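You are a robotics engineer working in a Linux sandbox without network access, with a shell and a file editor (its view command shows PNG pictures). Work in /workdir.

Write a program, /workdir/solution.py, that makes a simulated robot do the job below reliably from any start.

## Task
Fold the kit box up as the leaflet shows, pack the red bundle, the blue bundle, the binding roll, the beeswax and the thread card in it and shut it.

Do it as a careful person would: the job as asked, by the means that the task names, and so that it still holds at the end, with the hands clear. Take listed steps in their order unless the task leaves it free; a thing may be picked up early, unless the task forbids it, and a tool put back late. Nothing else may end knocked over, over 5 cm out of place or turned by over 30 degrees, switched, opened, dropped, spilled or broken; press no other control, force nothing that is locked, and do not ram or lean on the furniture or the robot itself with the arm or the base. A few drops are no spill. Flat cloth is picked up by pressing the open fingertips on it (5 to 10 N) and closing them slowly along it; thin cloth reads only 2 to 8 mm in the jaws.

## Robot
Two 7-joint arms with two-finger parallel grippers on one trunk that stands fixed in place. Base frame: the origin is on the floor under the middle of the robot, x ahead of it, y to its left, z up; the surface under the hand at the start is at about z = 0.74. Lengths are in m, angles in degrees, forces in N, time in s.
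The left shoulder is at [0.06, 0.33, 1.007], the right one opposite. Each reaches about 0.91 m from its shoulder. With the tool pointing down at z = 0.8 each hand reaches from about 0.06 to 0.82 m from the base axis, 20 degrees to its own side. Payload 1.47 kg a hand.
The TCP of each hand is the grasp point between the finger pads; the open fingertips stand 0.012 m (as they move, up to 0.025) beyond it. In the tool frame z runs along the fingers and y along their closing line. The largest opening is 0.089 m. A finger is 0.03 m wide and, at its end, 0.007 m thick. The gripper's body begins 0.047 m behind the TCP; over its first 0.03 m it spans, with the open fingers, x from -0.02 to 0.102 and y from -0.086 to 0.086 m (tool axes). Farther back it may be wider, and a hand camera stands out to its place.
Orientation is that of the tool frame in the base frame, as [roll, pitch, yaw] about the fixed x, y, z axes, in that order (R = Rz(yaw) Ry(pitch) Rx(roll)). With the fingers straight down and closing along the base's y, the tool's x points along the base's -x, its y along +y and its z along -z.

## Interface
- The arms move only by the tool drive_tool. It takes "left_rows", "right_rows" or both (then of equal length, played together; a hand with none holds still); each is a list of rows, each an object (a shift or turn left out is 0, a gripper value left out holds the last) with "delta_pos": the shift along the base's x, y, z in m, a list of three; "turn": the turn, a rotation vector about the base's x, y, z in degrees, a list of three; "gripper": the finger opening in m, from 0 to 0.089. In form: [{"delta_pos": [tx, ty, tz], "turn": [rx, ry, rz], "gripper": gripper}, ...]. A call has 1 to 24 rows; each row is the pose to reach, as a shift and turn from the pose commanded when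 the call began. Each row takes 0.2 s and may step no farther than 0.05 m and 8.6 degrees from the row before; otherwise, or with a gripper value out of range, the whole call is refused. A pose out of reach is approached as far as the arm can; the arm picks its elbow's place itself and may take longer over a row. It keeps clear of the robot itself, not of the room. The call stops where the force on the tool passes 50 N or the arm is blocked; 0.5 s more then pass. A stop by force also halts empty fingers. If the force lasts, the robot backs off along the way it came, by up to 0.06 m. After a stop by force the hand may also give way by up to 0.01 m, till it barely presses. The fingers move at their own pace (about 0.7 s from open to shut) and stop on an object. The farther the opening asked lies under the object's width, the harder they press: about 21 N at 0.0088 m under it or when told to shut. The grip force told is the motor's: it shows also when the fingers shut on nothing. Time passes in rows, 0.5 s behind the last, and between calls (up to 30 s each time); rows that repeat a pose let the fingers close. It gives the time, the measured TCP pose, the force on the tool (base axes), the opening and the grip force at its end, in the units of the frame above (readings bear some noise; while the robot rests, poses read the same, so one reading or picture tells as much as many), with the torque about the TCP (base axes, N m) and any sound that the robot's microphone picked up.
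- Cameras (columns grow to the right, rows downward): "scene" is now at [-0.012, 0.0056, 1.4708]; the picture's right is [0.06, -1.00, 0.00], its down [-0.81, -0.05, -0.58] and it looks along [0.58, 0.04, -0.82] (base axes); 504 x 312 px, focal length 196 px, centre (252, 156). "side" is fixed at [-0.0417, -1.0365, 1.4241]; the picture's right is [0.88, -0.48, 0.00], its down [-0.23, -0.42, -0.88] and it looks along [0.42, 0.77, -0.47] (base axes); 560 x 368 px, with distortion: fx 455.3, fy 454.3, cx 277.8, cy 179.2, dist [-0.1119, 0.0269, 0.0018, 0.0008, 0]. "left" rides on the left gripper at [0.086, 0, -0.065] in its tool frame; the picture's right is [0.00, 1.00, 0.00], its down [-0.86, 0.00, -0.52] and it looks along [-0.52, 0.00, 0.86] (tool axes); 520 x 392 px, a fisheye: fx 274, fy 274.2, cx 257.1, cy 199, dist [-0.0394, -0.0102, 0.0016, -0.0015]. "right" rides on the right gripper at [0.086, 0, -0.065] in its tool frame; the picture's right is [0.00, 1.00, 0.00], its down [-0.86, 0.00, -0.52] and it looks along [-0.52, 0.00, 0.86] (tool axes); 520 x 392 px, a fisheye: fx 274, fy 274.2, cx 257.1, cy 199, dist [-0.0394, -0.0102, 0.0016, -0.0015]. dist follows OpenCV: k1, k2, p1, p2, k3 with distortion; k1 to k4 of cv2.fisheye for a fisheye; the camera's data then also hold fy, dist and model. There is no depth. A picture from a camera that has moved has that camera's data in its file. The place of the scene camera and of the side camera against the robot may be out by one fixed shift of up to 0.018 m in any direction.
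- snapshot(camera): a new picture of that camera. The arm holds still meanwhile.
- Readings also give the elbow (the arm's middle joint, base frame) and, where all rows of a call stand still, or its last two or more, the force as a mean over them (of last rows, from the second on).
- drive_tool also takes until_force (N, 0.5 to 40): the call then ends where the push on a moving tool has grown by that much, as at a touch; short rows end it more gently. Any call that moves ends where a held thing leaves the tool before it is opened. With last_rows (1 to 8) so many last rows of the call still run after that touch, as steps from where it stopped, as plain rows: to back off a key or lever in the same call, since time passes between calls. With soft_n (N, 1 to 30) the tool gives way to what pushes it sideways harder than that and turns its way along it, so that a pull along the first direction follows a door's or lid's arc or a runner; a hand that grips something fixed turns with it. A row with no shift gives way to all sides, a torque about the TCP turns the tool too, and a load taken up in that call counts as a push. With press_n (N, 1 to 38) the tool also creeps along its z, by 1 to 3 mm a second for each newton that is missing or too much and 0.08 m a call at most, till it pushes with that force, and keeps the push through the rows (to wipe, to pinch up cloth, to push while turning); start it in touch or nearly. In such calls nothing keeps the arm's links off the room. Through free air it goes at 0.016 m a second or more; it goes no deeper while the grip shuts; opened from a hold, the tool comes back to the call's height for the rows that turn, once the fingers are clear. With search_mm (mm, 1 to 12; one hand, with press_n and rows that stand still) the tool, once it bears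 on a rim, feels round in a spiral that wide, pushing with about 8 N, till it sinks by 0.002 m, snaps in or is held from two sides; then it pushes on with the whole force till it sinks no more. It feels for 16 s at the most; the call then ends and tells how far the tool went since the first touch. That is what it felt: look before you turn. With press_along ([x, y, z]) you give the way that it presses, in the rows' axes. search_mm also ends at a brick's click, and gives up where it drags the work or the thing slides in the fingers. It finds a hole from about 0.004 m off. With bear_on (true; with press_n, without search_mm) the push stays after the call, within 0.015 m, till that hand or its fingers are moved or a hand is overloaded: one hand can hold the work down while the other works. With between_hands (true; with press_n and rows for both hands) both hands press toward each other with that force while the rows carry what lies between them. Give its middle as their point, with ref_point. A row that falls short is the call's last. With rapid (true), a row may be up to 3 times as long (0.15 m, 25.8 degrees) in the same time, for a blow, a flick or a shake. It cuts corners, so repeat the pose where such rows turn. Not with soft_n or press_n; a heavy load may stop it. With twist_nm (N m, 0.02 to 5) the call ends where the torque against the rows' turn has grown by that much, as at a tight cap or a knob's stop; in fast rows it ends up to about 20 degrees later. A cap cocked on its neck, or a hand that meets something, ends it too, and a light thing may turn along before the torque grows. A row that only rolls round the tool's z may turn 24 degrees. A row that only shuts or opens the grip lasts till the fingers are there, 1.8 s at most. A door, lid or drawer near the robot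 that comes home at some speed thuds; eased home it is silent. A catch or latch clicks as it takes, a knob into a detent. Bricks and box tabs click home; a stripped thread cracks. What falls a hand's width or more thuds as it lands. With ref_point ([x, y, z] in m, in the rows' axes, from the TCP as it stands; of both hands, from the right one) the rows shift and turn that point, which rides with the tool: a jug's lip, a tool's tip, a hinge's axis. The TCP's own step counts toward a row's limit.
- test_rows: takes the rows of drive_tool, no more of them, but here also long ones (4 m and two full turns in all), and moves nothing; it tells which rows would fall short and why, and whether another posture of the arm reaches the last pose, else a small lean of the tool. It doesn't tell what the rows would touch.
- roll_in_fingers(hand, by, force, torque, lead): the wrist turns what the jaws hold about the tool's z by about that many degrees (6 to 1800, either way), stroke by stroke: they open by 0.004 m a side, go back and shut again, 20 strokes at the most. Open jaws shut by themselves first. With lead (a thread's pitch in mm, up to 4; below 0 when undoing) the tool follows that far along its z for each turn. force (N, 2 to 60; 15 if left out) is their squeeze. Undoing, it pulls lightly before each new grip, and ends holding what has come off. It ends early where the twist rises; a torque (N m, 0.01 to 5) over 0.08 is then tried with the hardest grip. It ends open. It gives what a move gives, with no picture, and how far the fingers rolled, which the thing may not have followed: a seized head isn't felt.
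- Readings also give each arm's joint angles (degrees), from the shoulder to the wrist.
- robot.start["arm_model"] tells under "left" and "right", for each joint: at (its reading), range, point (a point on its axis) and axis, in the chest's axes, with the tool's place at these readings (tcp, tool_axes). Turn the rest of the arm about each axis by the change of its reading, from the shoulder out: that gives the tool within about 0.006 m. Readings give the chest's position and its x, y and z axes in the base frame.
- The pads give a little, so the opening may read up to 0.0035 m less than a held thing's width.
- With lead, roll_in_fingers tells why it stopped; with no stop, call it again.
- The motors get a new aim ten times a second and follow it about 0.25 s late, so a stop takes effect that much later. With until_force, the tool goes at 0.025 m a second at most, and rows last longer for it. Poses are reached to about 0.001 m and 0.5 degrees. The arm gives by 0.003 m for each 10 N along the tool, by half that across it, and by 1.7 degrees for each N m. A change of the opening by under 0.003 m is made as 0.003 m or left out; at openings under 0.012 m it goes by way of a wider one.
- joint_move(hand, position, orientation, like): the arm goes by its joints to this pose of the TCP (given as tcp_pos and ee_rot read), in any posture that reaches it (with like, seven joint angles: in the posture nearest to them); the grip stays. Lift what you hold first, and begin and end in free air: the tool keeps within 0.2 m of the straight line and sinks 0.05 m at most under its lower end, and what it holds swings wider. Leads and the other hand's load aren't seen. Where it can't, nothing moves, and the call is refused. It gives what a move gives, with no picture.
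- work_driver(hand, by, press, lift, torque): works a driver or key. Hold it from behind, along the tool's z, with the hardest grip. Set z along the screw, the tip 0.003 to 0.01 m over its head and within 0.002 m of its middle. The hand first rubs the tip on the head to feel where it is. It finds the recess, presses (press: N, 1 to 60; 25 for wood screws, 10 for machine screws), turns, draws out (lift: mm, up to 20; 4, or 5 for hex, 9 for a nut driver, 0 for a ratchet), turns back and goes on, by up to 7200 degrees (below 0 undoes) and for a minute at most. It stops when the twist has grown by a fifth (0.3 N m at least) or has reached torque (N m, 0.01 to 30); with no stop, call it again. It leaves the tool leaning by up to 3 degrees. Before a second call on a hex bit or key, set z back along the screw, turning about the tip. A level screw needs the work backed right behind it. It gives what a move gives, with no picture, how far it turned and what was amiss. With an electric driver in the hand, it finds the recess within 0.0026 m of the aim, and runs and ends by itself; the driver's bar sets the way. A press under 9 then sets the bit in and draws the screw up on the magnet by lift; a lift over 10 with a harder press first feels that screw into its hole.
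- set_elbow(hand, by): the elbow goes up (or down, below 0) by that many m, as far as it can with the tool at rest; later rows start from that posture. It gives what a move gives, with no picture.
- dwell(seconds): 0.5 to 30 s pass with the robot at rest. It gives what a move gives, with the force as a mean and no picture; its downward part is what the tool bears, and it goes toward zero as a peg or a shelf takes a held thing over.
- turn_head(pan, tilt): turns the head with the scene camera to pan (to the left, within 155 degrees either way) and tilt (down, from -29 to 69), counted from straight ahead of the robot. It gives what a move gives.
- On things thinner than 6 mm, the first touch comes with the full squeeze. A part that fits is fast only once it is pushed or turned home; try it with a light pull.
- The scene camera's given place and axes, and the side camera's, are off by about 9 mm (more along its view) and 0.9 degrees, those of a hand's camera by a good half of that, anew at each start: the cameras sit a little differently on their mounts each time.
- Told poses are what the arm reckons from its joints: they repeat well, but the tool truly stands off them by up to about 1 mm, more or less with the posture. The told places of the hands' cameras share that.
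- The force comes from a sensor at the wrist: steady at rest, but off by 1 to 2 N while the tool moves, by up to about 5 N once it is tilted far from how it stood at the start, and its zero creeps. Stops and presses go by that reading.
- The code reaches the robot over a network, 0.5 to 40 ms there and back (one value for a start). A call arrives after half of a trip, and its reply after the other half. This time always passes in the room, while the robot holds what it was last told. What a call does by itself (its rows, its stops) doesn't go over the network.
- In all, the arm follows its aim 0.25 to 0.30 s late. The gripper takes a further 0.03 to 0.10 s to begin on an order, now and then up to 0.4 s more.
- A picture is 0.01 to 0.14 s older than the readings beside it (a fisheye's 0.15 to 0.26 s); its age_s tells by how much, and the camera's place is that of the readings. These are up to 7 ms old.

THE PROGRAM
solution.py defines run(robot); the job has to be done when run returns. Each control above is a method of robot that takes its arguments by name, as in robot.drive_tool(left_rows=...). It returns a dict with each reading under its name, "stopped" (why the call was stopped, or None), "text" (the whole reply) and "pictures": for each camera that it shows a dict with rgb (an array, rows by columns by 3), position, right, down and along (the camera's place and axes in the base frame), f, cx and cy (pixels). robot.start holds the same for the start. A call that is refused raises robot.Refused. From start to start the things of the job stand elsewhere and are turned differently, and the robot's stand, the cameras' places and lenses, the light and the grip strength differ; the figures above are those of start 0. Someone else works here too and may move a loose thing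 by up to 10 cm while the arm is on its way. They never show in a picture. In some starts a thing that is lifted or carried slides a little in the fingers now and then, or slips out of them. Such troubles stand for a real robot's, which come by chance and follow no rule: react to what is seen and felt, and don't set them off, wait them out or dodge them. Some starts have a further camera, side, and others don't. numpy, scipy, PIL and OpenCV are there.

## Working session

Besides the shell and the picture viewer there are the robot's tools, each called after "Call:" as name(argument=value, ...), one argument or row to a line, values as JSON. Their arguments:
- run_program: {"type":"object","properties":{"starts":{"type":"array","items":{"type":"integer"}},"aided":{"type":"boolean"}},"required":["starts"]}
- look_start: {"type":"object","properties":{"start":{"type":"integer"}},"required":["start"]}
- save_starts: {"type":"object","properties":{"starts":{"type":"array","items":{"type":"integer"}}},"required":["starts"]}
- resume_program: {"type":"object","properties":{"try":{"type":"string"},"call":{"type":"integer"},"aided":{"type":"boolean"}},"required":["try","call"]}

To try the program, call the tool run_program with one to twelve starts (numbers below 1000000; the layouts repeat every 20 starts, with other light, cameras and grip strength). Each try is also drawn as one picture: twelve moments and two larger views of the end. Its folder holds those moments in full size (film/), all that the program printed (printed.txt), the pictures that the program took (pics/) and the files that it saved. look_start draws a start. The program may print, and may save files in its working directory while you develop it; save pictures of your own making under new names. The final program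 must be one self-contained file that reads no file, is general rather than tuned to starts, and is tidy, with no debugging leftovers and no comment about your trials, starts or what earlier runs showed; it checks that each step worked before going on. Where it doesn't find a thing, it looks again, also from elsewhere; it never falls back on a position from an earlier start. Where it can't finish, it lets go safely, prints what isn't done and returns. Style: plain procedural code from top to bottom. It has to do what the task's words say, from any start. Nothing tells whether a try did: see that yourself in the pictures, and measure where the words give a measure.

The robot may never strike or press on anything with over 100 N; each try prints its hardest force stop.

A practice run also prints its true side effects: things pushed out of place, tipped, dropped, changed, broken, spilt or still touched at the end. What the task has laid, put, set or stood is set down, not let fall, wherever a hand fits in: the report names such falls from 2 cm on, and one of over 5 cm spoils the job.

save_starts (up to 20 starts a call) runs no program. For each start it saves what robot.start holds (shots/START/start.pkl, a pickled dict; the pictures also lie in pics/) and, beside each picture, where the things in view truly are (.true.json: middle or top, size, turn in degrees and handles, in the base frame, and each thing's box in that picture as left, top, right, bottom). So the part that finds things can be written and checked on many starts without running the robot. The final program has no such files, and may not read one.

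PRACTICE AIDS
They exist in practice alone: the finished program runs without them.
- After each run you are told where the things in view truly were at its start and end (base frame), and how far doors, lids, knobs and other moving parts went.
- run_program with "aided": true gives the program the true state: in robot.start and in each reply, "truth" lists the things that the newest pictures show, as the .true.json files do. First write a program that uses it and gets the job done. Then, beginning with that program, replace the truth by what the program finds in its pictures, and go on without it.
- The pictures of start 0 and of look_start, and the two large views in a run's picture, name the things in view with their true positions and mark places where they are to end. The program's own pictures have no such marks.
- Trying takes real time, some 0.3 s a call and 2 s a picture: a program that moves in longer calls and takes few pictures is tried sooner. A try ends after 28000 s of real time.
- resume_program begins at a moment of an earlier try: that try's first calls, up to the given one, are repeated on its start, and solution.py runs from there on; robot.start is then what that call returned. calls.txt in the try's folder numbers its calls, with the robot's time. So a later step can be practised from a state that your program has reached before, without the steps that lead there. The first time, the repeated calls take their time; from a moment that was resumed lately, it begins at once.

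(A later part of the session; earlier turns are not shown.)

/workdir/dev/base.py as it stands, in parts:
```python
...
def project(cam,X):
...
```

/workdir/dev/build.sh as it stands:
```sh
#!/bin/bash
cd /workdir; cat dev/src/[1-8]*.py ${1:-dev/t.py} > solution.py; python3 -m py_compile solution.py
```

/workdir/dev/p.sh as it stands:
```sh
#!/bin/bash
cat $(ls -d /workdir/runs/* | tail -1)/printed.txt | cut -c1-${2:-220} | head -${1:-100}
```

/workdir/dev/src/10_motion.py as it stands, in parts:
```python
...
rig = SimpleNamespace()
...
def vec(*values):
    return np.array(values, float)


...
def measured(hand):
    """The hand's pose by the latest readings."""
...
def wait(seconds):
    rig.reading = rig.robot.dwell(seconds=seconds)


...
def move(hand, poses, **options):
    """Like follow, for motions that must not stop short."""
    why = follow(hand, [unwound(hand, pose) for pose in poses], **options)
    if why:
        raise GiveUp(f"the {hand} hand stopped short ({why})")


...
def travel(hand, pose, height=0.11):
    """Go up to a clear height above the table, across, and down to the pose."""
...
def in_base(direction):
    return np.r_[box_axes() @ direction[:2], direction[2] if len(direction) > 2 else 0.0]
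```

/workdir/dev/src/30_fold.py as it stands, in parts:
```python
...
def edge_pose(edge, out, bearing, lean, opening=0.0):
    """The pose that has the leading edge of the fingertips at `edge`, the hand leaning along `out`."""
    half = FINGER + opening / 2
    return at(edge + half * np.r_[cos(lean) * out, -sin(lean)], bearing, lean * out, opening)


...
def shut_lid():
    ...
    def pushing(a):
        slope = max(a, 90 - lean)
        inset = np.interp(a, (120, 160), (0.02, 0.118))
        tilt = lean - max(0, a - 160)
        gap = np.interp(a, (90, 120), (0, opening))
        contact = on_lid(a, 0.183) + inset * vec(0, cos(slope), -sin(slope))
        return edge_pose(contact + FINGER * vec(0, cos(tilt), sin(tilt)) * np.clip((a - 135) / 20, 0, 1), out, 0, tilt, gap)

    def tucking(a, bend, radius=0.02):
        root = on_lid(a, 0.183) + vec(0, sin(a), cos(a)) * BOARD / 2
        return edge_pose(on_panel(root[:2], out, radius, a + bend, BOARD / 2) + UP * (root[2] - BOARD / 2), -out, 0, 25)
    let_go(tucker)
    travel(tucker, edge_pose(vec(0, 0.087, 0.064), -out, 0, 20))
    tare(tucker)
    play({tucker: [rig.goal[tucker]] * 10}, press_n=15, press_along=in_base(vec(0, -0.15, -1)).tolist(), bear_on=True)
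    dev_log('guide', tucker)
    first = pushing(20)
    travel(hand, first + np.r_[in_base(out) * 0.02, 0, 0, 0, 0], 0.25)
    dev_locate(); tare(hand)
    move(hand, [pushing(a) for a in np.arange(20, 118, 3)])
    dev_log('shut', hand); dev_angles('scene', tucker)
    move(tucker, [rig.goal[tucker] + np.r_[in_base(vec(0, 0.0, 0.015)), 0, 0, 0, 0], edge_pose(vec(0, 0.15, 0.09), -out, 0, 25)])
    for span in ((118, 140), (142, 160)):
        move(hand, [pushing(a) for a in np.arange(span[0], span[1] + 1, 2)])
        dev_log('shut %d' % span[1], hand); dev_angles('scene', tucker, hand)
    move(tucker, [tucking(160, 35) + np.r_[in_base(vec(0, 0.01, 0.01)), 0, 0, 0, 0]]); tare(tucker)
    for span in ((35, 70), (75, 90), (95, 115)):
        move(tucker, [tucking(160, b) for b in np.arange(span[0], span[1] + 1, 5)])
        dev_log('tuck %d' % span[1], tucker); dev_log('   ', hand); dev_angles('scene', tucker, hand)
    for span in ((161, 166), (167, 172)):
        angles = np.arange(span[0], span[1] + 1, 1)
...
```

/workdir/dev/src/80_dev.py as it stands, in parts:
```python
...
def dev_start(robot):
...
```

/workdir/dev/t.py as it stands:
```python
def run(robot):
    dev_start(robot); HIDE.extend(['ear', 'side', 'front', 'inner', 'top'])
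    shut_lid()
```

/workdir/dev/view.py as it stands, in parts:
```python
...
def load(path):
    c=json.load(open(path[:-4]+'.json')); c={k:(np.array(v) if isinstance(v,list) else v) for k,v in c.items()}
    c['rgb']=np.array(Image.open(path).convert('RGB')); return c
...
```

```bash
cd /workdir && python3 - <<'EOF'
p='/workdir/dev/src/30_fold.py'
s=open(p).read()
s=s.replace("travel(tucker, edge_pose(vec(0, 0.087, 0.064), -out, 0, 20))","travel(tucker, edge_pose(vec(0, 0.085, 0.066), -out, 0, 30))")
s=s.replace("np.arange(20, 118, 3)","np.arange(20, 139, 3)")
s=s.replace("((118, 140), (142, 160))","((139, 149), (150, 160))")
s=s.replace("inset = np.interp(a, (120, 160), (0.02, 0.118))","inset = np.interp(a, (125, 160), (0.02, 0.118))")
s=s.replace("[rig.goal[tucker] + np.r_[in_base(vec(0, 0.0, 0.015)), 0, 0, 0, 0], edge_pose(vec(0, 0.15, 0.09), -out, 0, 25)]","[rig.goal[tucker] + np.r_[in_base(vec(0, 0.006, 0.015)), 0, 0, 0, 0], edge_pose(vec(0, 0.15, 0.08), -out, 0, 25)]")
open(p,'w').write(s)
EOF
dev/build.sh
```

```text
(no output)
```

Call:
resume_program(
  try="033_start9",
  call=355,
  aided=true,
)

```text
start 9: the program ran to its end; ended at 565 s after 67 calls; force stops 0; side effects: none; picture: runs/036_start9/film.png
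truly, at the start (base frame, m): kit box middle [0.427, 0.109, 0.741], turned -178.0 degrees; red bundle middle [0.385, 0.39, 0.749], turned 115.0 degrees; kit box inside top [0.427, 0.107, 0.743], turned -178.0 degrees; blue bundle middle [0.536, 0.391, 0.749], turned -58.0 degrees; binding roll middle [0.49, -0.332, 0.75], turned 164.0 degrees; beeswax middle [0.638, -0.173, 0.749], turned -67.0 degrees; thread card middle [0.71, -0.168, 0.748], turned -169.0 degrees; kit box left lid wing middle [0.541, -0.127, 0.741], turned to 0.0 degrees (shut 90.0, open 0.0); kit box lid flap middle [0.439, -0.238, 0.741], turned to 0.0 degrees (shut 90.0, open 0.0); kit box lid middle [0.436, -0.127, 0.741], turned to 0.0 degrees (shut 90.0, open 0.0); kit box inner wall middle [0.421, 0.284, 0.741], turned to 0.0 degrees (shut 90.0, open 0.0); kit box wall top middle [0.422, 0.257, 0.741], turned to -0.0 degrees (shut 90.0, open 0.0); kit box front wall middle [0.423, 0.229, 0.741], turned to -0.0 degrees (shut 90.0, open 0.0); kit box left front ear middle [0.539, 0.235, 0.741], turned to -0.0 degrees (shut 90.0, open 0.0); kit box right lid wing middle [0.33, -0.134, 0.741], turned to 0.0 degrees (shut 90.0, open 0.0); kit box left back ear middle [0.547, -0.008, 0.741], turned to 0.0 degrees (shut 90.0, open 0.0)
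truly, at the end (base frame, m): kit box middle [0.444, 0.085, 0.741], turned 178.0 degrees; red bundle middle [0.385, 0.39, 0.749], turned 115.0 degrees; kit box inside top [0.444, 0.083, 0.743], turned 178.0 degrees; blue bundle middle [0.536, 0.391, 0.749], turned -58.0 degrees; binding roll middle [0.415, -0.378, 0.75], turned 162.0 degrees; beeswax middle [0.638, -0.173, 0.749], turned -67.0 degrees; thread card middle [0.71, -0.168, 0.748], turned -169.0 degrees; kit box wall top middle [0.448, 0.178, 0.79], turned to 88.6 degrees (shut 90.0, open 0.0); kit box front wall middle [0.449, 0.182, 0.766], turned to 89.4 degrees (shut 90.0, open 0.0); kit box inner wall middle [0.448, 0.175, 0.766], turned to 90.6 degrees (shut 90.0, open 0.0); kit box lid flap middle [0.448, 0.17, 0.763], turned to 85.2 degrees (shut 90.0, open 0.0); kit box left front ear middle [0.511, 0.176, 0.766], turned to 89.6 degrees (shut 90.0, open 0.0); kit box lid middle [0.444, 0.078, 0.786], turned to 94.5 degrees (shut 90.0, open 0.0); kit box back wall middle [0.44, -0.013, 0.766], turned to 87.5 degrees (shut 90.0, open 0.0); kit box left back ear middle [0.505, -0.011, 0.766], turned to 89.5 degrees (shut 90.0, open 0.0); kit box right back ear middle [0.376, -0.006, 0.766], turned to 89.5 degrees (shut 90.0, open 0.0)
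truly, parts that move: kit box left lid wing turns from 90 (shut) to 0 (open) degrees: 0 at the start, 0 to 88.4 on the way, 88.4 at the end; kit box lid flap turns from 90 (shut) to 0 (open) degrees: 0 at the start, 0 to 104.3 on the way, 85.2 at the end; kit box lid turns from 90 (shut) to 0 (open) degrees: 0 at the start, -1 to 94.6 on the way, 94.5 at the end; kit box inner wall turns from 90 (shut) to 0 (open) degrees: 0 at the start, 0 to 90.6 on the way, 90.6 at the end; kit box wall top turns from 90 (shut) to 0 (open) degrees: -0 at the start, -0 to 88.6 on the way, 88.6 at the end; kit box front wall turns from 90 (shut) to 0 (open) degrees: -0 at the start, -0 to 90.2 on the way, 89.4 at the end; kit box left front ear turns from 90 (shut) to 0 (open) degrees: -0 at the start, -0 to 90.5 on the way, 89.6 at the end; kit box right lid wing turns from 90 (shut) to 0 (open) degrees: 0 at the start, 0 to 95.2 on the way, 94.5 at the end
tip [  0.1 -36.4 115.1] F [ 0.6 -1.   0.8] 0.07 
     [0.446, 0.094, 0.742] 177.0 0 {'lid': 46.3, 'R lid wing': 95.2, 'L lid wing': 88.4, 'lid flap': 64.3, 'back wall': 90.5}
  shut 149 t=524.6 right tip [  0.3 -44.9  79.8] F [-0.5 -0.8  3.1] 0.0708 
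     [0.446, 0.095, 0.741] 178.0 0 {'lid': 57.8, 'back wall': 90.5, 'lid flap': 64.3, 'R lid wing': 95.2, 'L lid wing': 88.4}
  shut 160 t=526.4 right tip [  0.3 -63.2  54.6] F [0.  0.8 4.3] 0.072 
     [0.446, 0.095, 0.741] 178.0 0 {'back wall': 90.2, 'lid': 69.3, 'lid flap': 64.2, 'R lid wing': 95.2, 'L lid wing': 88.4}
  tuck 70 t=530.5 left tip [-1.1 96.3 88.1] F [-0.5  1.   0.7] 0.0 
      t=530.5 right tip [  0.4 -64.3  53.4] F [ 0.5 -0.2  3.4] 0.0716 
     [0.446, 0.095, 0.741] 178.0 0 {'lid flap': 73.8, 'back wall': 89.5, 'lid': 71.0, 'R lid wing': 95.2, 'L lid wing': 88.4}
  tuck 90 t=531.9 left tip [-1.3 91.2 84.4] F [1.1 2.  0.9] 0.0 
      t=531.9 right tip [  0.4 -64.8  53. ] F [-0.4 -1.6  3.2] 0.072 
     [0.446, 0.095, 0.741] 178.0 0 {'lid flap': 86.8, 'back wall': 89.0, 'lid': 71.8, 'R lid wing': 95.2}
  tuck 115 t=533.4 left tip [-1.3 84.1 82.9] F [-0.1  5.3  1.6] 0.0 
      t=533.4 right tip [  0.7 -66.7  53.1] F [-1.  -5.   4.2] 0.0724 
     [0.446, 0.095, 0.741] 178.0 0 {'lid flap': 104.2, 'back wall': 85.6, 'lid': 75.2, 'R lid wing': 95.2}
  down 166 t=535.2 left tip [-1.2 88.1 64.4] F [0.1 4.2 1.4] 0.0 
      t=535.2 right tip [  0.8 -65.5  50.4] F [-0.7 -3.6  3.8] 0.0724 
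     [0.446, 0.095, 0.741] 178.0 0 {'lid flap': 104.3, 'back wall': 86.1, 'lid': 80.5, 'R lid wing': 94.6}
  down 172 t=537.0 left tip [-1.2 89.5 51.2] F [-4.3  2.7 13.1] 0.0 
      t=537.0 right tip [  0.8 -65.   48.3] F [-0.  -2.7  5.2] 0.072 
     [0.446, 0.094, 0.741] 178.0 0 {'lid flap': 103.2, 'back wall': 86.6, 'lid': 84.3, 'R lid wing': 94.5}
     [0.446, 0.094, 0.741] 178.0 0 {'back wall': 87.2, 'lid': 83.7, 'lid flap': 91.4, 'R lid wing': 94.5, 'L lid wing': 88.4}
  shut 178 t=540.0 right tip [  0.7 -63.9  44.8] F [ 0.2 -0.5  3.8] 0.072 
     [0.446, 0.094, 0.741] 178.0 0 {'back wall': 87.9, 'lid': 89.3, 'lid flap': 89.8, 'R lid wing': 94.5, 'L lid wing': 88.4}
  shut 184 t=541.7 right tip [  0.8 -64.2  42.4] F [-0.8 -0.1  5.8] 0.072 
     [0.446, 0.094, 0.741] 178.0 0 {'back wall': 87.9, 'lid': 93.8, 'R lid wing': 94.5, 'L lid wing': 88.4}
     [0.444, 0.085, 0.741] 178.0 0 {'lid flap': 85.2, 'lid': 94.5, 'back wall': 87.5}
     [0.444, 0.085, 0.741] 178.0 0 {'lid flap': 85.2, 'lid': 94.5, 'back wall': 87.5}
```

```bash
cd /workdir && dev/p.sh 80 | cut -c1-250 | head -8
```

```text
  guide t=506.9 left tip [ 1.3 87.8 51.4] F [-4.   1.  12.7] 0.0 
  shut t=521.7 right tip [  0.1 -36.4 115.1] F [ 0.6 -1.   0.8] 0.07 
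     [0.446, 0.094, 0.742] 177.0 0 {'lid': 46.3, 'R lid wing': 95.2, 'L lid wing': 88.4, 'lid flap': 64.3, 'back wall': 90.5}
  shut 149 t=524.6 right tip [  0.3 -44.9  79.8] F [-0.5 -0.8  3.1] 0.0708 
     [0.446, 0.095, 0.741] 178.0 0 {'lid': 57.8, 'back wall': 90.5, 'lid flap': 64.3, 'R lid wing': 95.2, 'L lid wing': 88.4}
  shut 160 t=526.4 right tip [  0.3 -63.2  54.6] F [0.  0.8 4.3] 0.072 
     [0.446, 0.095, 0.741] 178.0 0 {'back wall': 90.2, 'lid': 69.3, 'lid flap': 64.2, 'R lid wing': 95.2, 'L lid wing': 88.4}
  tuck 70 t=530.5 left tip [-1.1 96.3 88.1] F [-0.5  1.   0.7] 0.0 
```

View /workdir/runs/036_start9/film.png

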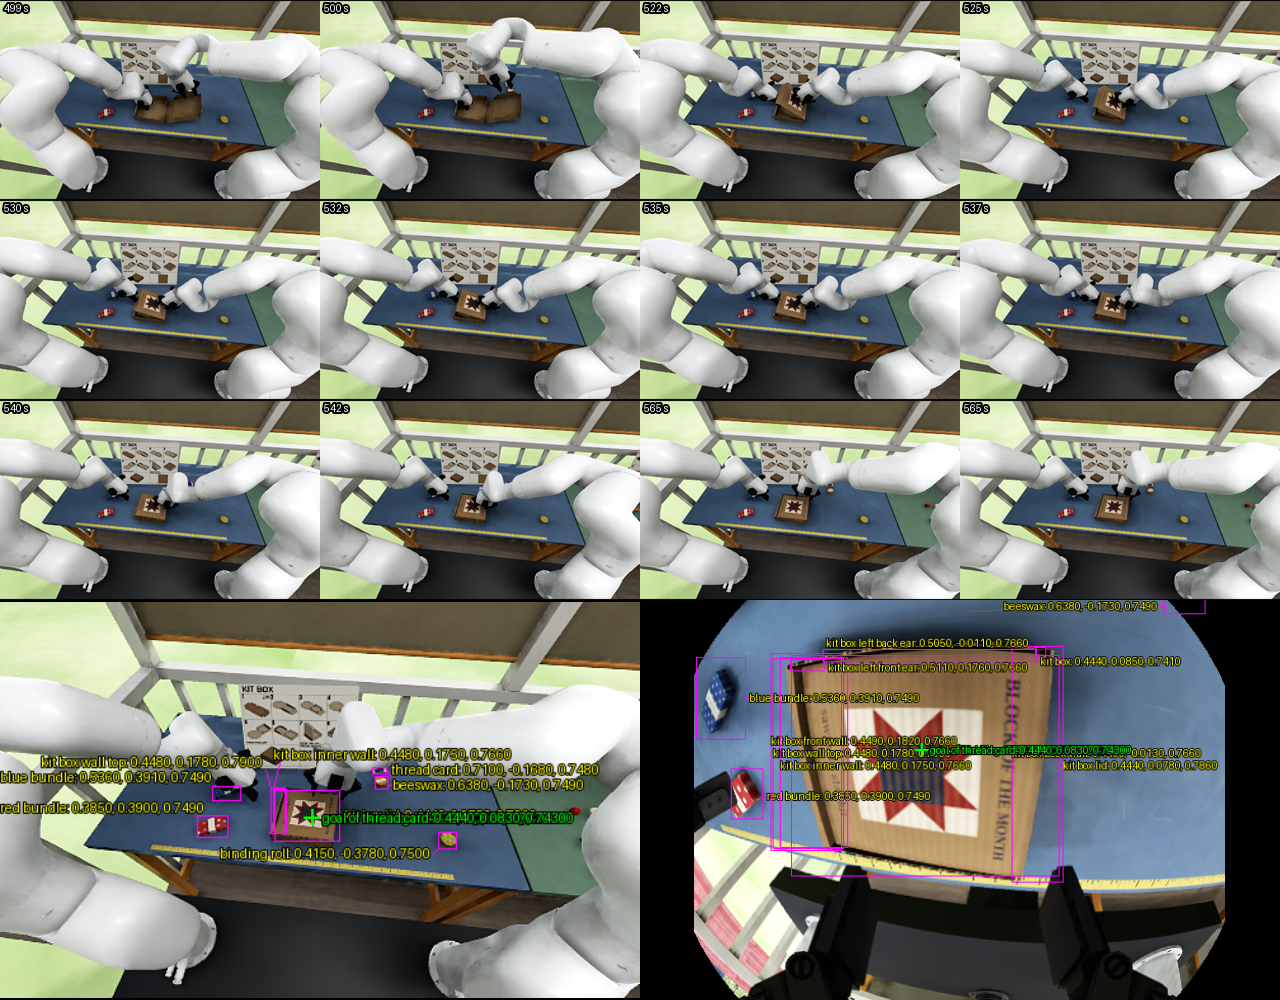

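```bash
cd /workdir
cp dev/src/30_fold.py dev/30_fold_v1.py; cat dev/fit0.py; cat dev/base.py | head -80; cat dev/view.py
```

```text
import sys; sys.path.insert(0,'/workdir/dev')
from base import *; from view import *
from scipy.optimize import least_squares
from scipy.ndimage import map_coordinates
fs=sorted(glob.glob('/workdir/runs/003_start10/pics/0[0-9][0-9]_*t.png'))[:12]
cams=[load(f) for f in fs]; hand=[0 if 'left' in f else 1 for f in fs]
# half outline (x>=0), as vertices
H=np.array([(0.034,-0.198),(0.035,-0.2008),(0.066,-0.2008),(0.067,-0.198),(0.087,-0.198),(0.0893,-0.146),(0.0935,-0.146),(0.0935,-0.095),(0.0958,-0.095),(0.0958,-0.1544),(0.128,-0.1544),(0.138,-0.135),(0.138,-0.0945),(0.140,-0.0945),(0.140,0.0945),(0.138,0.0945),(0.138,0.13),(0.128,0.149),(0.0945,0.149),(0.0945,0.095),(0.0915,0.095),(0.0915,0.1455),(0.087,0.1455),(0.087,0.151),(0.098,0.155),(0.109,0.164),(0.119,0.177),(0.1255,0.19),(0.1255,0.305),(0.087,0.32),(0.087,0.326),(0.083,0.326),(0.071,0.366)])
def corr(cam,q):
    A=np.stack([cam['right'],cam['down'],cam['along']],1); A2=A@rotv(q[3:6])
    return dict(cam,position=cam['position']+A@q[:3]*1e-3,right=A2[:,0],down=A2[:,1],along=A2[:,2])
def pts(H):
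    O=np.r_[H,H[::-1]*[-1,1]]; out=[]
    for a,b in zip(O,np.roll(O,-1,0)):
        L=np.linalg.norm(b-a); t=(b-a)/L
        if L<0.012 or (0.09<abs(a[0])<0.097 and abs(t[1])>0.99): continue
        for s in np.arange(0.003,L-0.002,0.004): out.append(np.r_[a+t*s,t[1],-t[0]])
    return np.array(out)
def world(q,xy,z): return V(q[0],q[1],0.74)+np.c_[xy,np.full(len(xy),z)]@Rz(q[2]).T
q=np.r_[0.456,0.128,-178,np.zeros(12)]
E=pts(H)
for it,rng in enumerate((14,8,4,3)):
    obs=[]
    for i,c0 in enumerate(cams):
        c=corr(c0,q[3+6*hand[i]:9+6*hand[i]])
        im=cv2.GaussianBlur(c['rgb'].astype(np.float32),(0,0),0.7); G=im[...,0]-im[...,2]
        nw=np.c_[E[:,2:],0*E[:,0]]@Rz(q[2]).T
        z=np.where(np.sum((c['position']-world(q,E[:,:2],0))*nw,1)>0,0.0,0.003)
        X=world(q,E[:,:2],0)+z[:,None]*V(0,0,1)
        u=project(c,X); tt=project(c,X+np.cross(V(0,0,1),nw)*1e-3)-u; n=np.c_[tt[:,1],-tt[:,0]]; n/=np.linalg.norm(n,axis=1)[:,None]
        n*=np.sign(np.sum(n*(project(c,X+nw*1e-3)-u),1))[:,None]
        ok=(u[:,0]>15)&(u[:,0]<505)&(u[:,1]>15)&(u[:,1]<245)&(np.hypot(u[:,0]-257,u[:,1]-199)<245)
        s=np.arange(-rng-2,rng+2.01,0.25); S2=u[:,None]+s[None,:,None]*n[:,None]
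        pr=map_coordinates(G,[S2[...,1],S2[...,0]],order=1); d=pr[:,:-8]-pr[:,8:]; k=d.argmax(1); ss=s[4:-4][k]
        ok&=d.max(1)>25
        obs.append((i,E[ok,:2],z[ok],(u+ss[:,None]*n)[ok],n[ok]))
    def res(q):
        return np.concatenate([np.sum((project(corr(cams[i],q[3+6*hand[i]:9+6*hand[i]]),world(q,e,0)+z[:,None]*V(0,0,1))-u)*n,1) for i,e,z,u,n in obs]+[(q[:2]-[0.456,0.128])*1e4,q[3:]/np.tile([5,5,5,.5,.5,.5],2)])
    r=least_squares(res,q,loss='soft_l1',x_scale=np.r_[1e-3,1e-3,.1,np.tile([1,1,1,.1,.1,.1],2)]); q=r.x; print(q,np.median(np.abs(r.fun)))
xs=np.arange(-0.16,0.16,0.00025);ys=np.arange(-0.22,0.39,0.00025)
X,Y=np.meshgrid(xs,ys,indexing='ij');Pw=V(q[0],q[1],0.7425)+np.stack([X,Y,0*X],-1)@Rz(q[2]).T
best=np.full(X.shape,9.);out=np.zeros(X.shape+(3,),np.uint8)
for i,c0 in enumerate(cams):
    cam=corr(c0,q[3+6*hand[i]:9+6*hand[i]]);uv=project(cam,Pw).astype(np.float32)
    d=np.linalg.norm(Pw-cam['position'],axis=-1)+1.0*((uv[...,1]>240)|(uv[...,1]<2)|(np.hypot(uv[...,0]-257,uv[...,1]-199)>255))
    im=cv2.remap(cam['rgb'],uv[...,0],uv[...,1],cv2.INTER_CUBIC)
    m=d<best;out[m]=im[m];best[m]=d[m]
O=np.r_[H,H[::-1]*[-1,1]]
for p in O: cv2.circle(out,(int((p[1]+0.22)/0.00025),int((p[0]+0.16)/0.00025)),2,(255,0,0),-1)
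np.save('/workdir/dev/mosaic.npy',out)
a=out[640:1260,:1220];b=out[640:1260,1220:2440]
Image.fromarray(np.r_[a,b]).save('/workdir/pics/v.png')
import numpy as np, cv2, pickle, time
from scipy.spatial.transform import Rotation as Rot
np.set_printoptions(precision=4,suppress=True,linewidth=200)
def rot_of(rpy): return Rot.from_euler('xyz', rpy, degrees=True).as_matrix()
def rotv(v): return Rot.from_rotvec(np.asarray(v,float), degrees=True).as_matrix()
def Rx(a): return rotv([a,0,0])
def Ry(a): return rotv([0,a,0])
def Rz(a): return rotv([0,0,a])
def V(*a): return np.array(a,float)
DOWN=rot_of([180,0,180])
class S: pass
def init(robot):
    S.robot=robot; S.last=robot.start; S.truth={}
    S.cmd={h:[np.array(robot.start[h+'_tcp_pos'],float),rot_of(robot.start[h+'_ee_rot'])] for h in ('left','right')}
    note(robot.start)
def note(r):
    if 'time' in r: S.last=r
    S.n=getattr(S,'n',0)+1
    tr=r.get('truth')
    if tr:
        if isinstance(tr,dict): tr=tr.get('things',tr)
        for t in tr: S.truth[t['name']]=dict(t,time=S.n)
    return r
def sync(h): S.cmd[h]=[np.array(S.last[h+'_tcp_pos'],float),rot_of(S.last[h+'_ee_rot'])]
def drive(left=None,right=None,step=0.04,astep=8,**kw):
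    """left/right: list of (p,R,grip)"""
    paths={h:w for h,w in (('left',left),('right',right)) if w}
    N=max(len(w) for w in paths.values())
    cur={h:(S.cmd[h][0],S.cmd[h][1]) for h in paths}
    rows={h:[] for h in paths}
    for i in range(N):
        n=1; seg={}
        for h,w in paths.items():
            p,R,g=w[min(i,len(w)-1)]
            p=cur[h][0] if p is None else np.asarray(p,float); R=cur[h][1] if R is None else R
            rv=Rot.from_matrix(R@cur[h][1].T).as_rotvec(degrees=True)
            n=max(n,int(np.ceil(max(np.linalg.norm(p-cur[h][0])/step,np.linalg.norm(rv)/astep)-1e-6)))
            seg[h]=(p,R,g,rv)
        for h,(p,R,g,rv) in seg.items():
            for k in range(1,n+1): rows[h].append((cur[h][0]+(p-cur[h][0])*k/n,rotv(rv*k/n)@cur[h][1],g))
            cur[h]=(p,R)
    n=len(next(iter(rows.values())))
    for a in range(0,n,24):
        args={}
        for h in rows:
            L=[]
            for p,R,g in rows[h][a:a+24]:
                d={'delta_pos':[float(x) for x in p-S.cmd[h][0]],'turn':[float(x) for x in Rot.from_matrix(R@S.cmd[h][1].T).as_rotvec(degrees=True)]}
                if g is not None: d['gripper']=float(g)
                L.append(d)
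            args[h+'_rows']=L
        r=note(S.robot.drive_tool(**args,**kw))
        bad=r['stopped'] or 'out of reach' in r['text']
        for h in rows:
            if bad or 'press_n' in kw or 'soft_n' in kw: sync(h)
            else: S.cmd[h]=list(rows[h][a:a+24][-1][:2])
        if bad:
            if not ('until_force' in kw and 'as much as was asked' in str(r['stopped'])): print('   !!',r['stopped'],[l for l in r['text'].split('\n') if 'reach' in l or 'short' in l])
            break
    return r
def move(h,p=None,R=None,g=None,**kw): return drive(**{h:[(p,R,g)]},**kw)
def jmove(h,p,R,like=None):
    kw={} if like is None else {'like':list(like)}
    r=note(S.robot.joint_move(hand=h,position=[float(x) for x in p],orientation=[float(x) for x in Rot.from_matrix(R).as_euler('xyz',degrees=True)],**kw)); sync(h); return r
def snap(c): return note(S.robot.snapshot(camera=c))['pictures'][c]
def show(tag='',hands=('left','right')):
    r=S.last
    print(tag,'t',r['time'],*[f"| {h[0]} {r[h+'_tcp_pos']} F{r[h+'_force']} w{r[h+'_gripper_width']}" for h in hands],[l for l in r['text'].split('\n') if 'sound' in l or 'click' in l or 'thud' in l] or '')
def angles(c='scene'):
    snap(c); t=S.n
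    b=S.truth['kit box']
    print('   box',b['centre'],b['yaw'],b.get('tilt'),{n[8:]:v['now'] for n,v in S.truth.items() if 'now' in v and v['time']==t})
def boxframe():
    b=S.truth['kit box']; S.c=V(b['centre'][0],b['centre'][1],0.74); S.B=Rz(b['yaw'])
def P(x,y,z): return S.c+S.B@V(x,y,z)
def project(cam,X):
    X=np.asarray(X,float)-cam['position']
    x=X@np.array(cam['right']);y=X@np.array(cam['down']);z=X@np.array(cam['along'])
    f=cam['f'];fy=cam.get('fy',f)
    if cam.get('model')=='fisheye':
import sys,glob,json,numpy as np,cv2
from PIL import Image, ImageDraw
def load(path):
    c=json.load(open(path[:-4]+'.json')); c={k:(np.array(v) if isinstance(v,list) else v) for k,v in c.items()}
    c['rgb']=np.array(Image.open(path).convert('RGB')); return c
def sheet(files,cols=3,scale=1.0,out='/workdir/pics/v.png',crop=None,rot=False):
    ims=[]
    for f in files:
        im=Image.open(f).convert('RGB')
        if crop: im=im.crop(crop)
        if rot: im=im.rotate(180)
        im=im.resize((int(im.width*scale),int(im.height*scale)),Image.LANCZOS)
        ImageDraw.Draw(im).text((3,3),f.split('/')[-1][:-4],fill=(255,255,0)); ims.append(im)
    w=max(i.width for i in ims);h=max(i.height for i in ims)
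    W=Image.new('RGB',(w*min(cols,len(ims)),h*((len(ims)+cols-1)//cols)))
    for i,im in enumerate(ims): W.paste(im,((i%cols)*w,(i//cols)*h))
    W.save(out)
if __name__=='__main__':
    import argparse
    a=argparse.ArgumentParser();a.add_argument('files',nargs='+');a.add_argument('-c',type=int,default=3);a.add_argument('-s',type=float,default=1);a.add_argument('--crop');a.add_argument('-o',default='/workdir/pics/v.png');a.add_argument('-r',action='store_true')
    a=a.parse_args(); sheet(a.files,a.c,a.s,a.o,tuple(map(int,a.crop.split(','))) if a.crop else None,a.r)
```

```bash
cd /workdir && sed -n 80,100p dev/base.py; python3 - <<'EOF'
import json,glob
for s in range(20):
    T={}
    for f in glob.glob(f'shots/{s}/pics/*.true.json'):
        j=json.load(open(f)); j=j if isinstance(j,list) else j.get('things',j)
        for t in j: T[t['name']]=t
    def g(n): 
        t=T.get(n); return '   -    -    -' if not t else '%.2f %5.2f %4d'%(t['centre'][0],t['centre'][1],t['yaw'])
    print('%2d'%s,' | '.join(g(n) for n in ('kit box','kit box leaflet','red bundle','blue bundle','binding roll','beeswax','thread card')), T['kit box']['centre'][2], [n for n in T if not n.startswith('kit') and n not in ('red bundle','blue bundle','binding roll','beeswax','thread card')])
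print({n:T[n].get('size') for n in T})
EOF
python3 dev/view.py shots/{0,1,2,3,4,5,6,7,8,9,10,11}/pics/*scene.png -c 3 -s 1.25 --crop 60,0,460,230
```

```text
    if cam.get('model')=='fisheye':
        r=np.hypot(x,y)+1e-12;t=np.arctan2(r,z);k=cam['dist'];t2=t*t
        s=t*(1+t2*(k[0]+t2*(k[1]+t2*(k[2]+t2*k[3]))))/r
        return np.stack([cam['cx']+f*x*s,cam['cy']+fy*y*s],-1)
    a=x/z;b=y/z
    if cam.get('model')=='radial':
        k=cam['dist'];r2=a*a+b*b;s=1+r2*(k[0]+r2*(k[1]+r2*k[4]))
        a,b=a*s+2*k[2]*a*b+k[3]*(r2+2*a*a),b*s+k[2]*(r2+2*b*b)+2*k[3]*a*b
    return np.stack([cam['cx']+f*a,cam['cy']+fy*b],-1)
 0 0.44  0.14  154 |    -    -    - | 0.43  0.47  112 | 0.67  0.33  -91 | 0.53 -0.17  -59 | 0.40 -0.43   23 | 0.74 -0.27 -120 0.741 []
 1 0.57 -0.01   38 |    -    -    - | 0.64  0.43 -144 | 0.44  0.39  -17 | 0.60 -0.29   92 | 0.70 -0.24   93 | 0.55 -0.43 -101 0.741 []
 2 0.56  0.08 -166 |    -    -    - | 0.57  0.39   -4 | 0.59  0.52  -22 | 0.64 -0.36   85 | 0.86 -0.25   14 | 0.49 -0.40   71 0.741 []
 3 0.40  0.08  179 |    -    -    - | 0.42  0.42   -9 | 0.44  0.32   22 | 0.60 -0.49   24 | 0.32 -0.34  -94 | 0.42 -0.52  160 0.741 []
 4 0.37  0.14  167 |    -    -    - | 0.42  0.41   90 | 0.38  0.61  -32 | 0.59 -0.33  148 | 0.46 -0.31   80 | 0.60 -0.14  168 0.741 []
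 5 0.59  0.08  177 |    -    -    - | 0.46  0.50   72 | 0.49  0.36   59 | 0.68 -0.33 -136 | 0.85 -0.22   29 | 0.43 -0.25  107 0.741 []
 6 0.47  0.23 -152 |    -    -    - | 0.39  0.67  -61 | 0.60  0.60  127 | 0.33 -0.19  -45 | 0.51 -0.27  108 | 0.43 -0.16  135 0.741 []
 7 0.53  0.08  175 |    -    -    - | 0.50  0.40 -146 | 0.64  0.44  118 | 0.40 -0.36   82 | 0.47 -0.44   81 | 0.53 -0.33   94 0.741 []
 8 0.59  0.13 -180 |    -    -    - | 0.57  0.46 -143 | 0.83  0.42    6 | 0.46 -0.24 -176 | 0.62 -0.31  102 | 0.45 -0.36  -27 0.741 []
 9 0.43  0.11 -178 |    -    -    - | 0.39  0.39  115 | 0.54  0.39  -58 | 0.49 -0.33  164 | 0.64 -0.17  -67 | 0.71 -0.17 -169 0.741 []
10 0.46  0.13 -178 |    -    -    - | 0.43  0.53   47 | 0.57  0.41  -71 | 0.37 -0.24   61 | 0.46 -0.32   51 | 0.65 -0.17  -69 0.741 []
11 0.43  0.14 -169 |    -    -    - | 0.46  0.52  104 | 0.57  0.35  -24 | 0.32 -0.36 -162 | 0.52 -0.34  -38 | 0.30 -0.20  -11 0.741 []
12 0.53  0.02   20 |    -    -    - | 0.43  0.45 -141 | 0.68  0.50 -109 | 0.71 -0.18  115 | 0.57 -0.26  169 | 0.37 -0.24  124 0.741 []
13 0.61  0.26 -166 |    -    -    - | 0.68  0.60 -114 | 0.53  0.57  109 | 0.43  0.06  -60 | 0.53 -0.28 -159 | 0.69 -0.24   96 0.741 []
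14 0.54 -0.06  167 |    -    -    - | 0.52  0.25 -155 | 0.72  0.24  159 | 0.54 -0.49  179 | 0.69 -0.31   17 | 0.77 -0.34  -76 0.741 []
15 0.49  0.07 -148 |    -    -    - | 0.45  0.38 -144 | 0.73  0.44  164 | 0.39 -0.21  142 | 0.74 -0.39  102 | 0.59 -0.39  -89 0.741 []
16 0.35  0.05 -174 | 0.68 -0.08  -91 | 0.46  0.35  133 | 0.67  0.32 -120 | 0.29 -0.36  -51 | 0.53 -0.44 -117 | 0.40 -0.45  108 0.741 []
17 0.56  0.30 -176 |    -    -    - | 0.42  0.62 -149 | 0.74  0.60 -148 | 0.57 -0.17  109 | 0.48 -0.19  122 | 0.40 -0.07   36 0.741 []
18 0.44  0.13 -170 |    -    -    - | 0.36  0.61 -134 | 0.48  0.48  -56 | 0.42 -0.32    3 | 0.69 -0.13  -13 | 0.68 -0.22 -155 0.741 ['upper swift foot', 'bearing disc']
19 0.58  0.08  170 |    -    -    - | 0.51  0.48 -170 | 0.49  0.38 -106 | 0.44 -0.38   27 | 0.75 -0.30   17 | 0.74 -0.16 -177 0.741 []
{'kit box': [0.183, 0.193, 0.003], 'red bundle': [0.09, 0.048, 0.018], 'kit box inside': [0.156, 0.156], 'blue bundle': [0.09, 0.048, 0.018], 'binding roll': [0.048, 0.048, 0.02], 'beeswax': [0.05, 0.043, 0.018], 'thread card': [0.044, 0.056, 0.016], 'kit box right front ear': None, 'kit box right side': None, 'kit box front wall': None, 'kit box right lid wing': None, 'kit box wall top': None, 'kit box inner wall': None, 'kit box right back ear': None, 'kit box lid': None, 'kit box lid flap': None}
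```

View /workdir/pics/v.png

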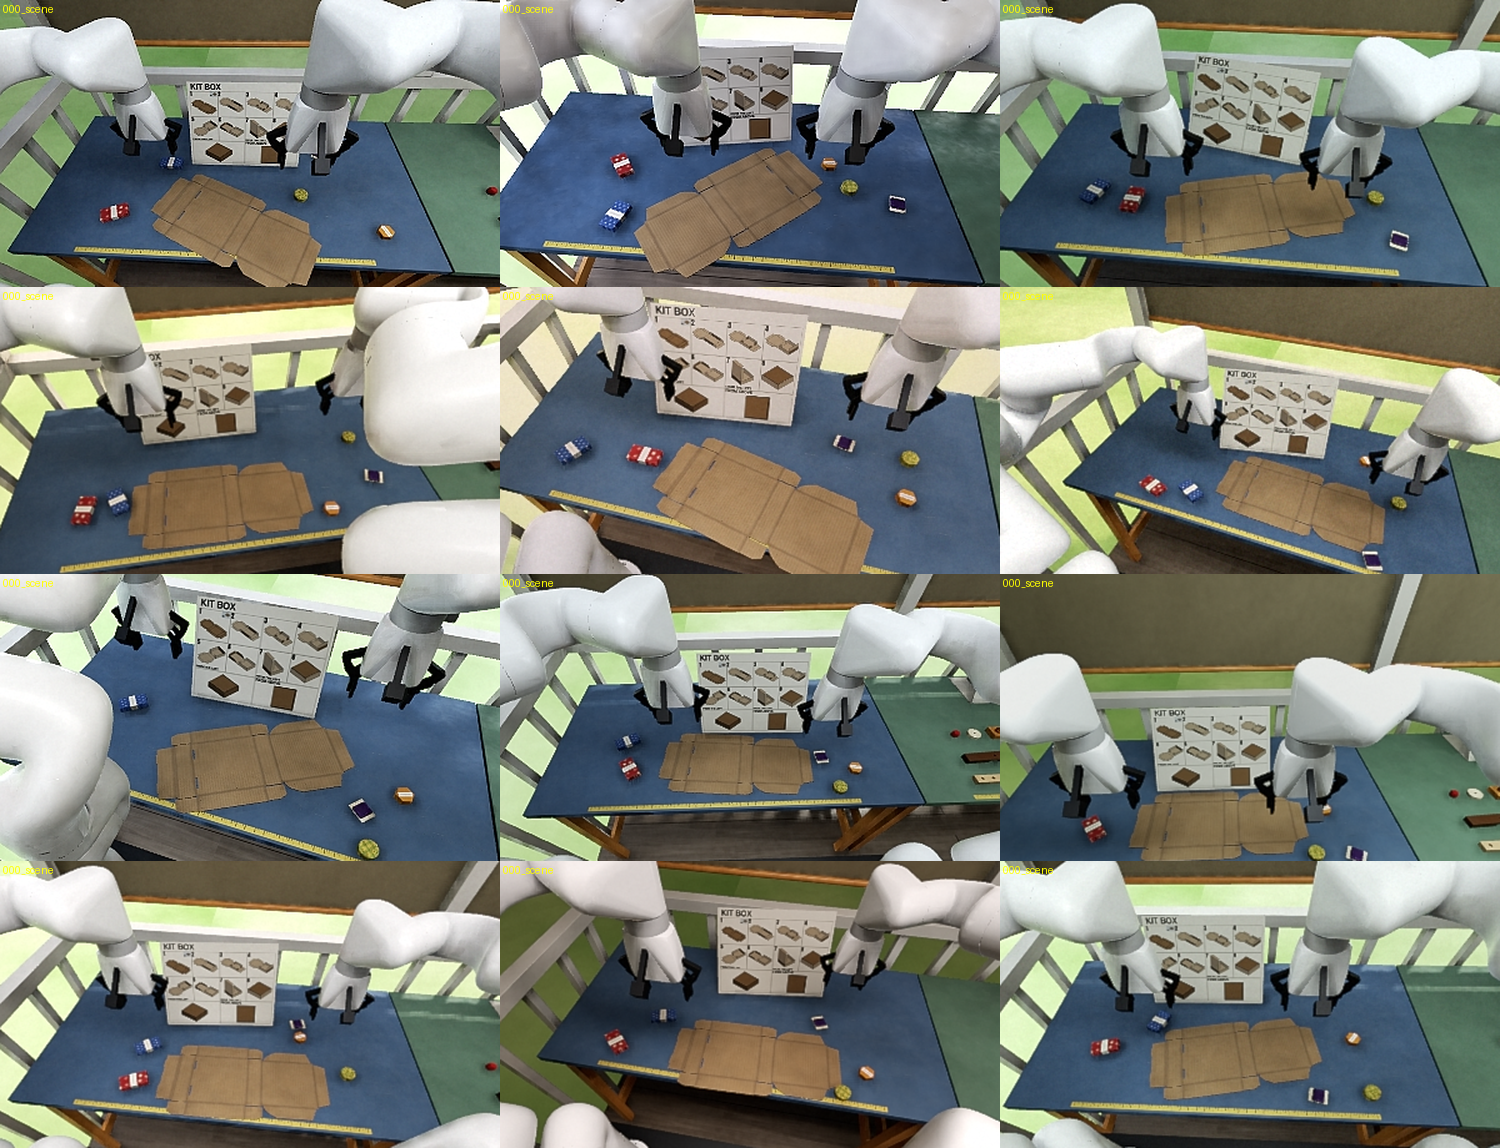

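```bash
cd /workdir && cat > dev/t.py <<'EOF'
import pickle
def run(robot):
    dev_start(robot)
    out = []
    move('right', [vec(0.42, -0.10, 0.92, 90, 0, 0, 0.089)])
    move('left', [vec(0.42, 0.16, 0.93, 90, 0, 35, 0.089)])
    move('right', [vec(0.42, -0.07, 0.80, -90, 0, 0, 0.089)]) if False else None
    move('right', [vec(0.42, -0.07, 0.92, 0, 0, 0, 0.089)])
    move('right', [vec(0.42, -0.07, 0.90, -90, 0, 0, 0.089)])
    for w in (0.089, 0.058, 0.0):
        p = rig.goal['right'].copy(); p[6] = w
        move('right', [p] * 6); wait(1)
        out.append((w, measured('right'), robot.snapshot(camera='left')['pictures']['left'], robot.snapshot(camera='side')['pictures']['side']))
    pickle.dump(out, open('grip.pkl', 'wb'))
EOF
sed -i "s/move('left', \[vec(0.42, 0.16, 0.93, 90, 0, 35, 0.089)\])/move('left', [vec(0.42, 0.22, 0.86, 0, 0, 0, 0.089)]); move('left', [vec(0.42, 0.22, 0.86, 90, 0, 35, 0.089)]); move('left', [vec(0.42, 0.10, 0.86, 90, 0, 45, 0.089)])/; s/move('right', \[vec(0.42, -0.10, 0.92, 90, 0, 0, 0.089)\])/move('right', [vec(0.42, -0.15, 0.92, 90, 0, 0, 0.089)])/" dev/t.py; dev/build.sh
```

```text
(no output)
```

Call:
run_program(
  starts=[9],
  aided=true,
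)

```text
start 9: the program ran to its end; ended at 29 s after 19 calls; force stops 0; side effects: none; picture: runs/037_start9/film.png
truly, at the start (base frame, m): kit box middle [0.427, 0.109, 0.741], turned -178.0 degrees; red bundle middle [0.385, 0.39, 0.749], turned 115.0 degrees; kit box inside top [0.427, 0.107, 0.743], turned -178.0 degrees; blue bundle middle [0.536, 0.391, 0.749], turned -58.0 degrees; binding roll middle [0.49, -0.332, 0.75], turned 164.0 degrees; beeswax middle [0.638, -0.173, 0.749], turned -67.0 degrees; thread card middle [0.71, -0.168, 0.748], turned -169.0 degrees; kit box left lid wing middle [0.541, -0.127, 0.741], turned to 0.0 degrees (shut 90.0, open 0.0); kit box lid flap middle [0.439, -0.238, 0.741], turned to 0.0 degrees (shut 90.0, open 0.0); kit box lid middle [0.436, -0.127, 0.741], turned to 0.0 degrees (shut 90.0, open 0.0); kit box inner wall middle [0.421, 0.284, 0.741], turned to 0.0 degrees (shut 90.0, open 0.0); kit box wall top middle [0.422, 0.257, 0.741], turned to -0.0 degrees (shut 90.0, open 0.0); kit box front wall middle [0.423, 0.229, 0.741], turned to -0.0 degrees (shut 90.0, open 0.0); kit box left front ear middle [0.539, 0.235, 0.741], turned to -0.0 degrees (shut 90.0, open 0.0); kit box right lid wing middle [0.33, -0.134, 0.741], turned to 0.0 degrees (shut 90.0, open 0.0); kit box left back ear middle [0.547, -0.008, 0.741], turned to 0.0 degrees (shut 90.0, open 0.0)
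truly, at the end (base frame, m): kit box middle [0.427, 0.109, 0.741], turned -178.0 degrees; red bundle middle [0.385, 0.39, 0.749], turned 115.0 degrees; kit box inside top [0.427, 0.107, 0.743], turned -178.0 degrees; blue bundle middle [0.536, 0.391, 0.749], turned -58.0 degrees; binding roll middle [0.49, -0.332, 0.75], turned 164.0 degrees; beeswax middle [0.638, -0.173, 0.749], turned -67.0 degrees; thread card middle [0.71, -0.168, 0.748], turned -169.0 degrees; kit box right side middle [0.312, 0.105, 0.741], turned to 0.0 degrees (shut 90.0, open 0.0); kit box front wall middle [0.423, 0.229, 0.741], turned to -0.0 degrees (shut 90.0, open 0.0); kit box back wall middle [0.432, -0.012, 0.741], turned to -0.0 degrees (shut 90.0, open 0.0); kit box left side middle [0.543, 0.113, 0.741], turned to 0.0 degrees (shut 90.0, open 0.0); kit box lid middle [0.436, -0.127, 0.741], turned to 0.0 degrees (shut 90.0, open 0.0); kit box wall top middle [0.422, 0.257, 0.741], turned to -0.0 degrees (shut 90.0, open 0.0); kit box right back ear middle [0.316, -0.015, 0.741], turned to 0.0 degrees (shut 90.0, open 0.0); kit box right front ear middle [0.308, 0.227, 0.741], turned to -0.0 degrees (shut 90.0, open 0.0); kit box right lid wing middle [0.33, -0.134, 0.741], turned to 0.0 degrees (shut 90.0, open 0.0)
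truly, parts that move: kit box left lid wing turns from 90 (shut) to 0 (open) degrees: 0 at the start, 0 to 0 on the way, 0 at the end; kit box lid flap turns from 90 (shut) to 0 (open) degrees: 0 at the start, 0 to 0 on the way, 0 at the end; kit box lid turns from 90 (shut) to 0 (open) degrees: 0 at the start, 0 to 0 on the way, 0 at the end; kit box inner wall turns from 90 (shut) to 0 (open) degrees: 0 at the start, 0 to 0 on the way, 0 at the end; kit box wall top turns from 90 (shut) to 0 (open) degrees: -0 at the start, -0 to -0 on the way, -0 at the end; kit box front wall turns from 90 (shut) to 0 (open) degrees: -0 at the start, -0 to -0 on the way, -0 at the end; kit box left front ear turns from 90 (shut) to 0 (open) degrees: -0 at the start, -0 to -0 on the way, -0 at the end; kit box right lid wing turns from 90 (shut) to 0 (open) degrees: 0 at the start, 0 to 0 on the way, 0 at the end
```

```bash
cd /workdir && ls runs/037_start9/ runs/037_start9/*/ | head -40; python3 - <<'EOF'
import sys,pickle,glob; sys.path.insert(0,'dev')
from base import *; from PIL import Image
f=glob.glob('runs/037_start9/**/grip.pkl',recursive=True)[0]
ims=[]
for w,p,cam,side in pickle.load(open(f,'rb')):
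    xs=np.arange(-0.1,0.1,0.0004); zs=np.arange(0.16,-0.02,-0.0004)
    X,Z=np.meshgrid(xs,zs); P=p[:3]+np.stack([X,0*X+0.015,Z],-1)
    cam={k:(np.array(v) if isinstance(v,list) else v) for k,v in cam.items()}
    uv=project(cam,P).astype(np.float32); im=cv2.remap(cam['rgb'],uv[...,0],uv[...,1],cv2.INTER_CUBIC)
    im=(255*(im/255.)**0.6).astype(np.uint8)
    for k in range(0,500,25): im[::4,k]=(255,0,0)
    for k in range(0,450,25): im[k,::4]=(255,0,0) if k!=400 else (255,255,0)
    ims.append(im)
Image.fromarray(np.concatenate(ims,1)).save('pics/v.png')
EOF
```

```text
runs/037_start9/:
calls.txt
film
film.png
grip.pkl
pics
printed.txt
solution.py

runs/037_start9/film/:
00_0s.png
01_0s.png
02_0s.png
03_8s.png
04_8s.png
05_13s.png
06_13s.png
07_19s.png
08_19s.png
09_26s.png
10_26s.png
11_29s.png

runs/037_start9/pics/:
000_left.json
000_left.png
000_right.json
000_right.png
000_scene.json
000_scene.png
000_side.json
000_side.png
001_scene.json
001_scene.png
013_left.json
013_left.png
014_side.json
014_side.png
018_left.json
018_left.png
```

View /workdir/pics/v.png

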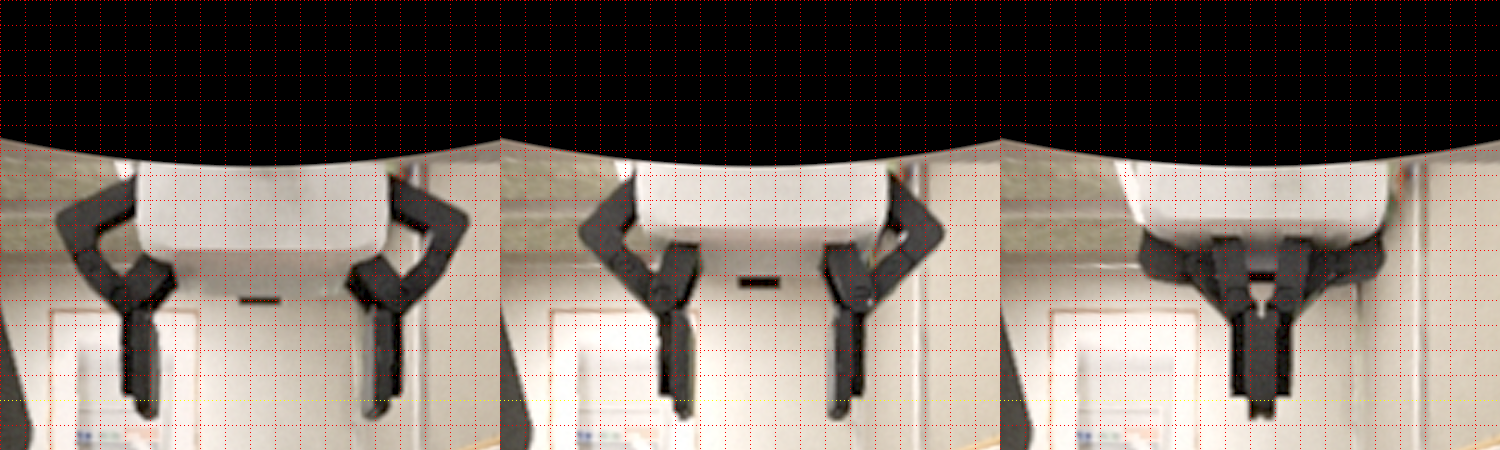

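```bash
cd /workdir
python3 - <<'EOF'
import sys,json,glob; sys.path.insert(0,'dev')
from base import *; from view import load; from PIL import Image
from scipy.optimize import least_squares
ims=[]
for s in range(20):
    c=load(f'shots/{s}/pics/000_scene.png')
    T=json.load(open(f'shots/{s}/pics/000_scene.true.json')); T=T if isinstance(T,list) else T['things']
    if s==0: print(T[0], {k:v for k,v in c.items() if k!='rgb'})
    xs=np.arange(1.05,0.15,-0.005); ys=np.arange(0.95,-0.85,-0.005)
    X,Y=np.meshgrid(xs,ys,indexing='ij'); uv=project(c,np.stack([X,Y,0*X+0.74],-1)).astype(np.float32)
    im=cv2.remap(c['rgb'],uv[...,0],uv[...,1],cv2.INTER_LINEAR)
    im[10::20,::3]=255; im[::3,10::20]=255; im[::2,190]=(255,0,0); im[110,::2]=(255,0,0)
    cv2.putText(im,str(s),(3,15),0,0.5,(255,255,0))
    ims.append(im)
Image.fromarray(np.concatenate([np.concatenate(ims[i:i+4],1) for i in range(0,20,4)])).save('pics/v.png')
EOF
```

```text
{'name': 'kit box', 'centre': [0.439, 0.138, 0.741], 'size': [0.183, 0.193, 0.003], 'yaw': 154.0, 'tilt': 0, 'foot_top_z': [0.74, 0.743], 'box': [198, 149, 259, 200]} {'position': array([-0.012 ,  0.0056,  1.4708]), 'right': array([ 0.0627, -0.998 ,  0.    ]), 'down': array([-0.8146, -0.0512, -0.5777]), 'along': array([ 0.5766,  0.0362, -0.8162]), 'f': 195.8, 'cx': 252.0, 'cy': 156.0, 'age_s': 0.042}
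```

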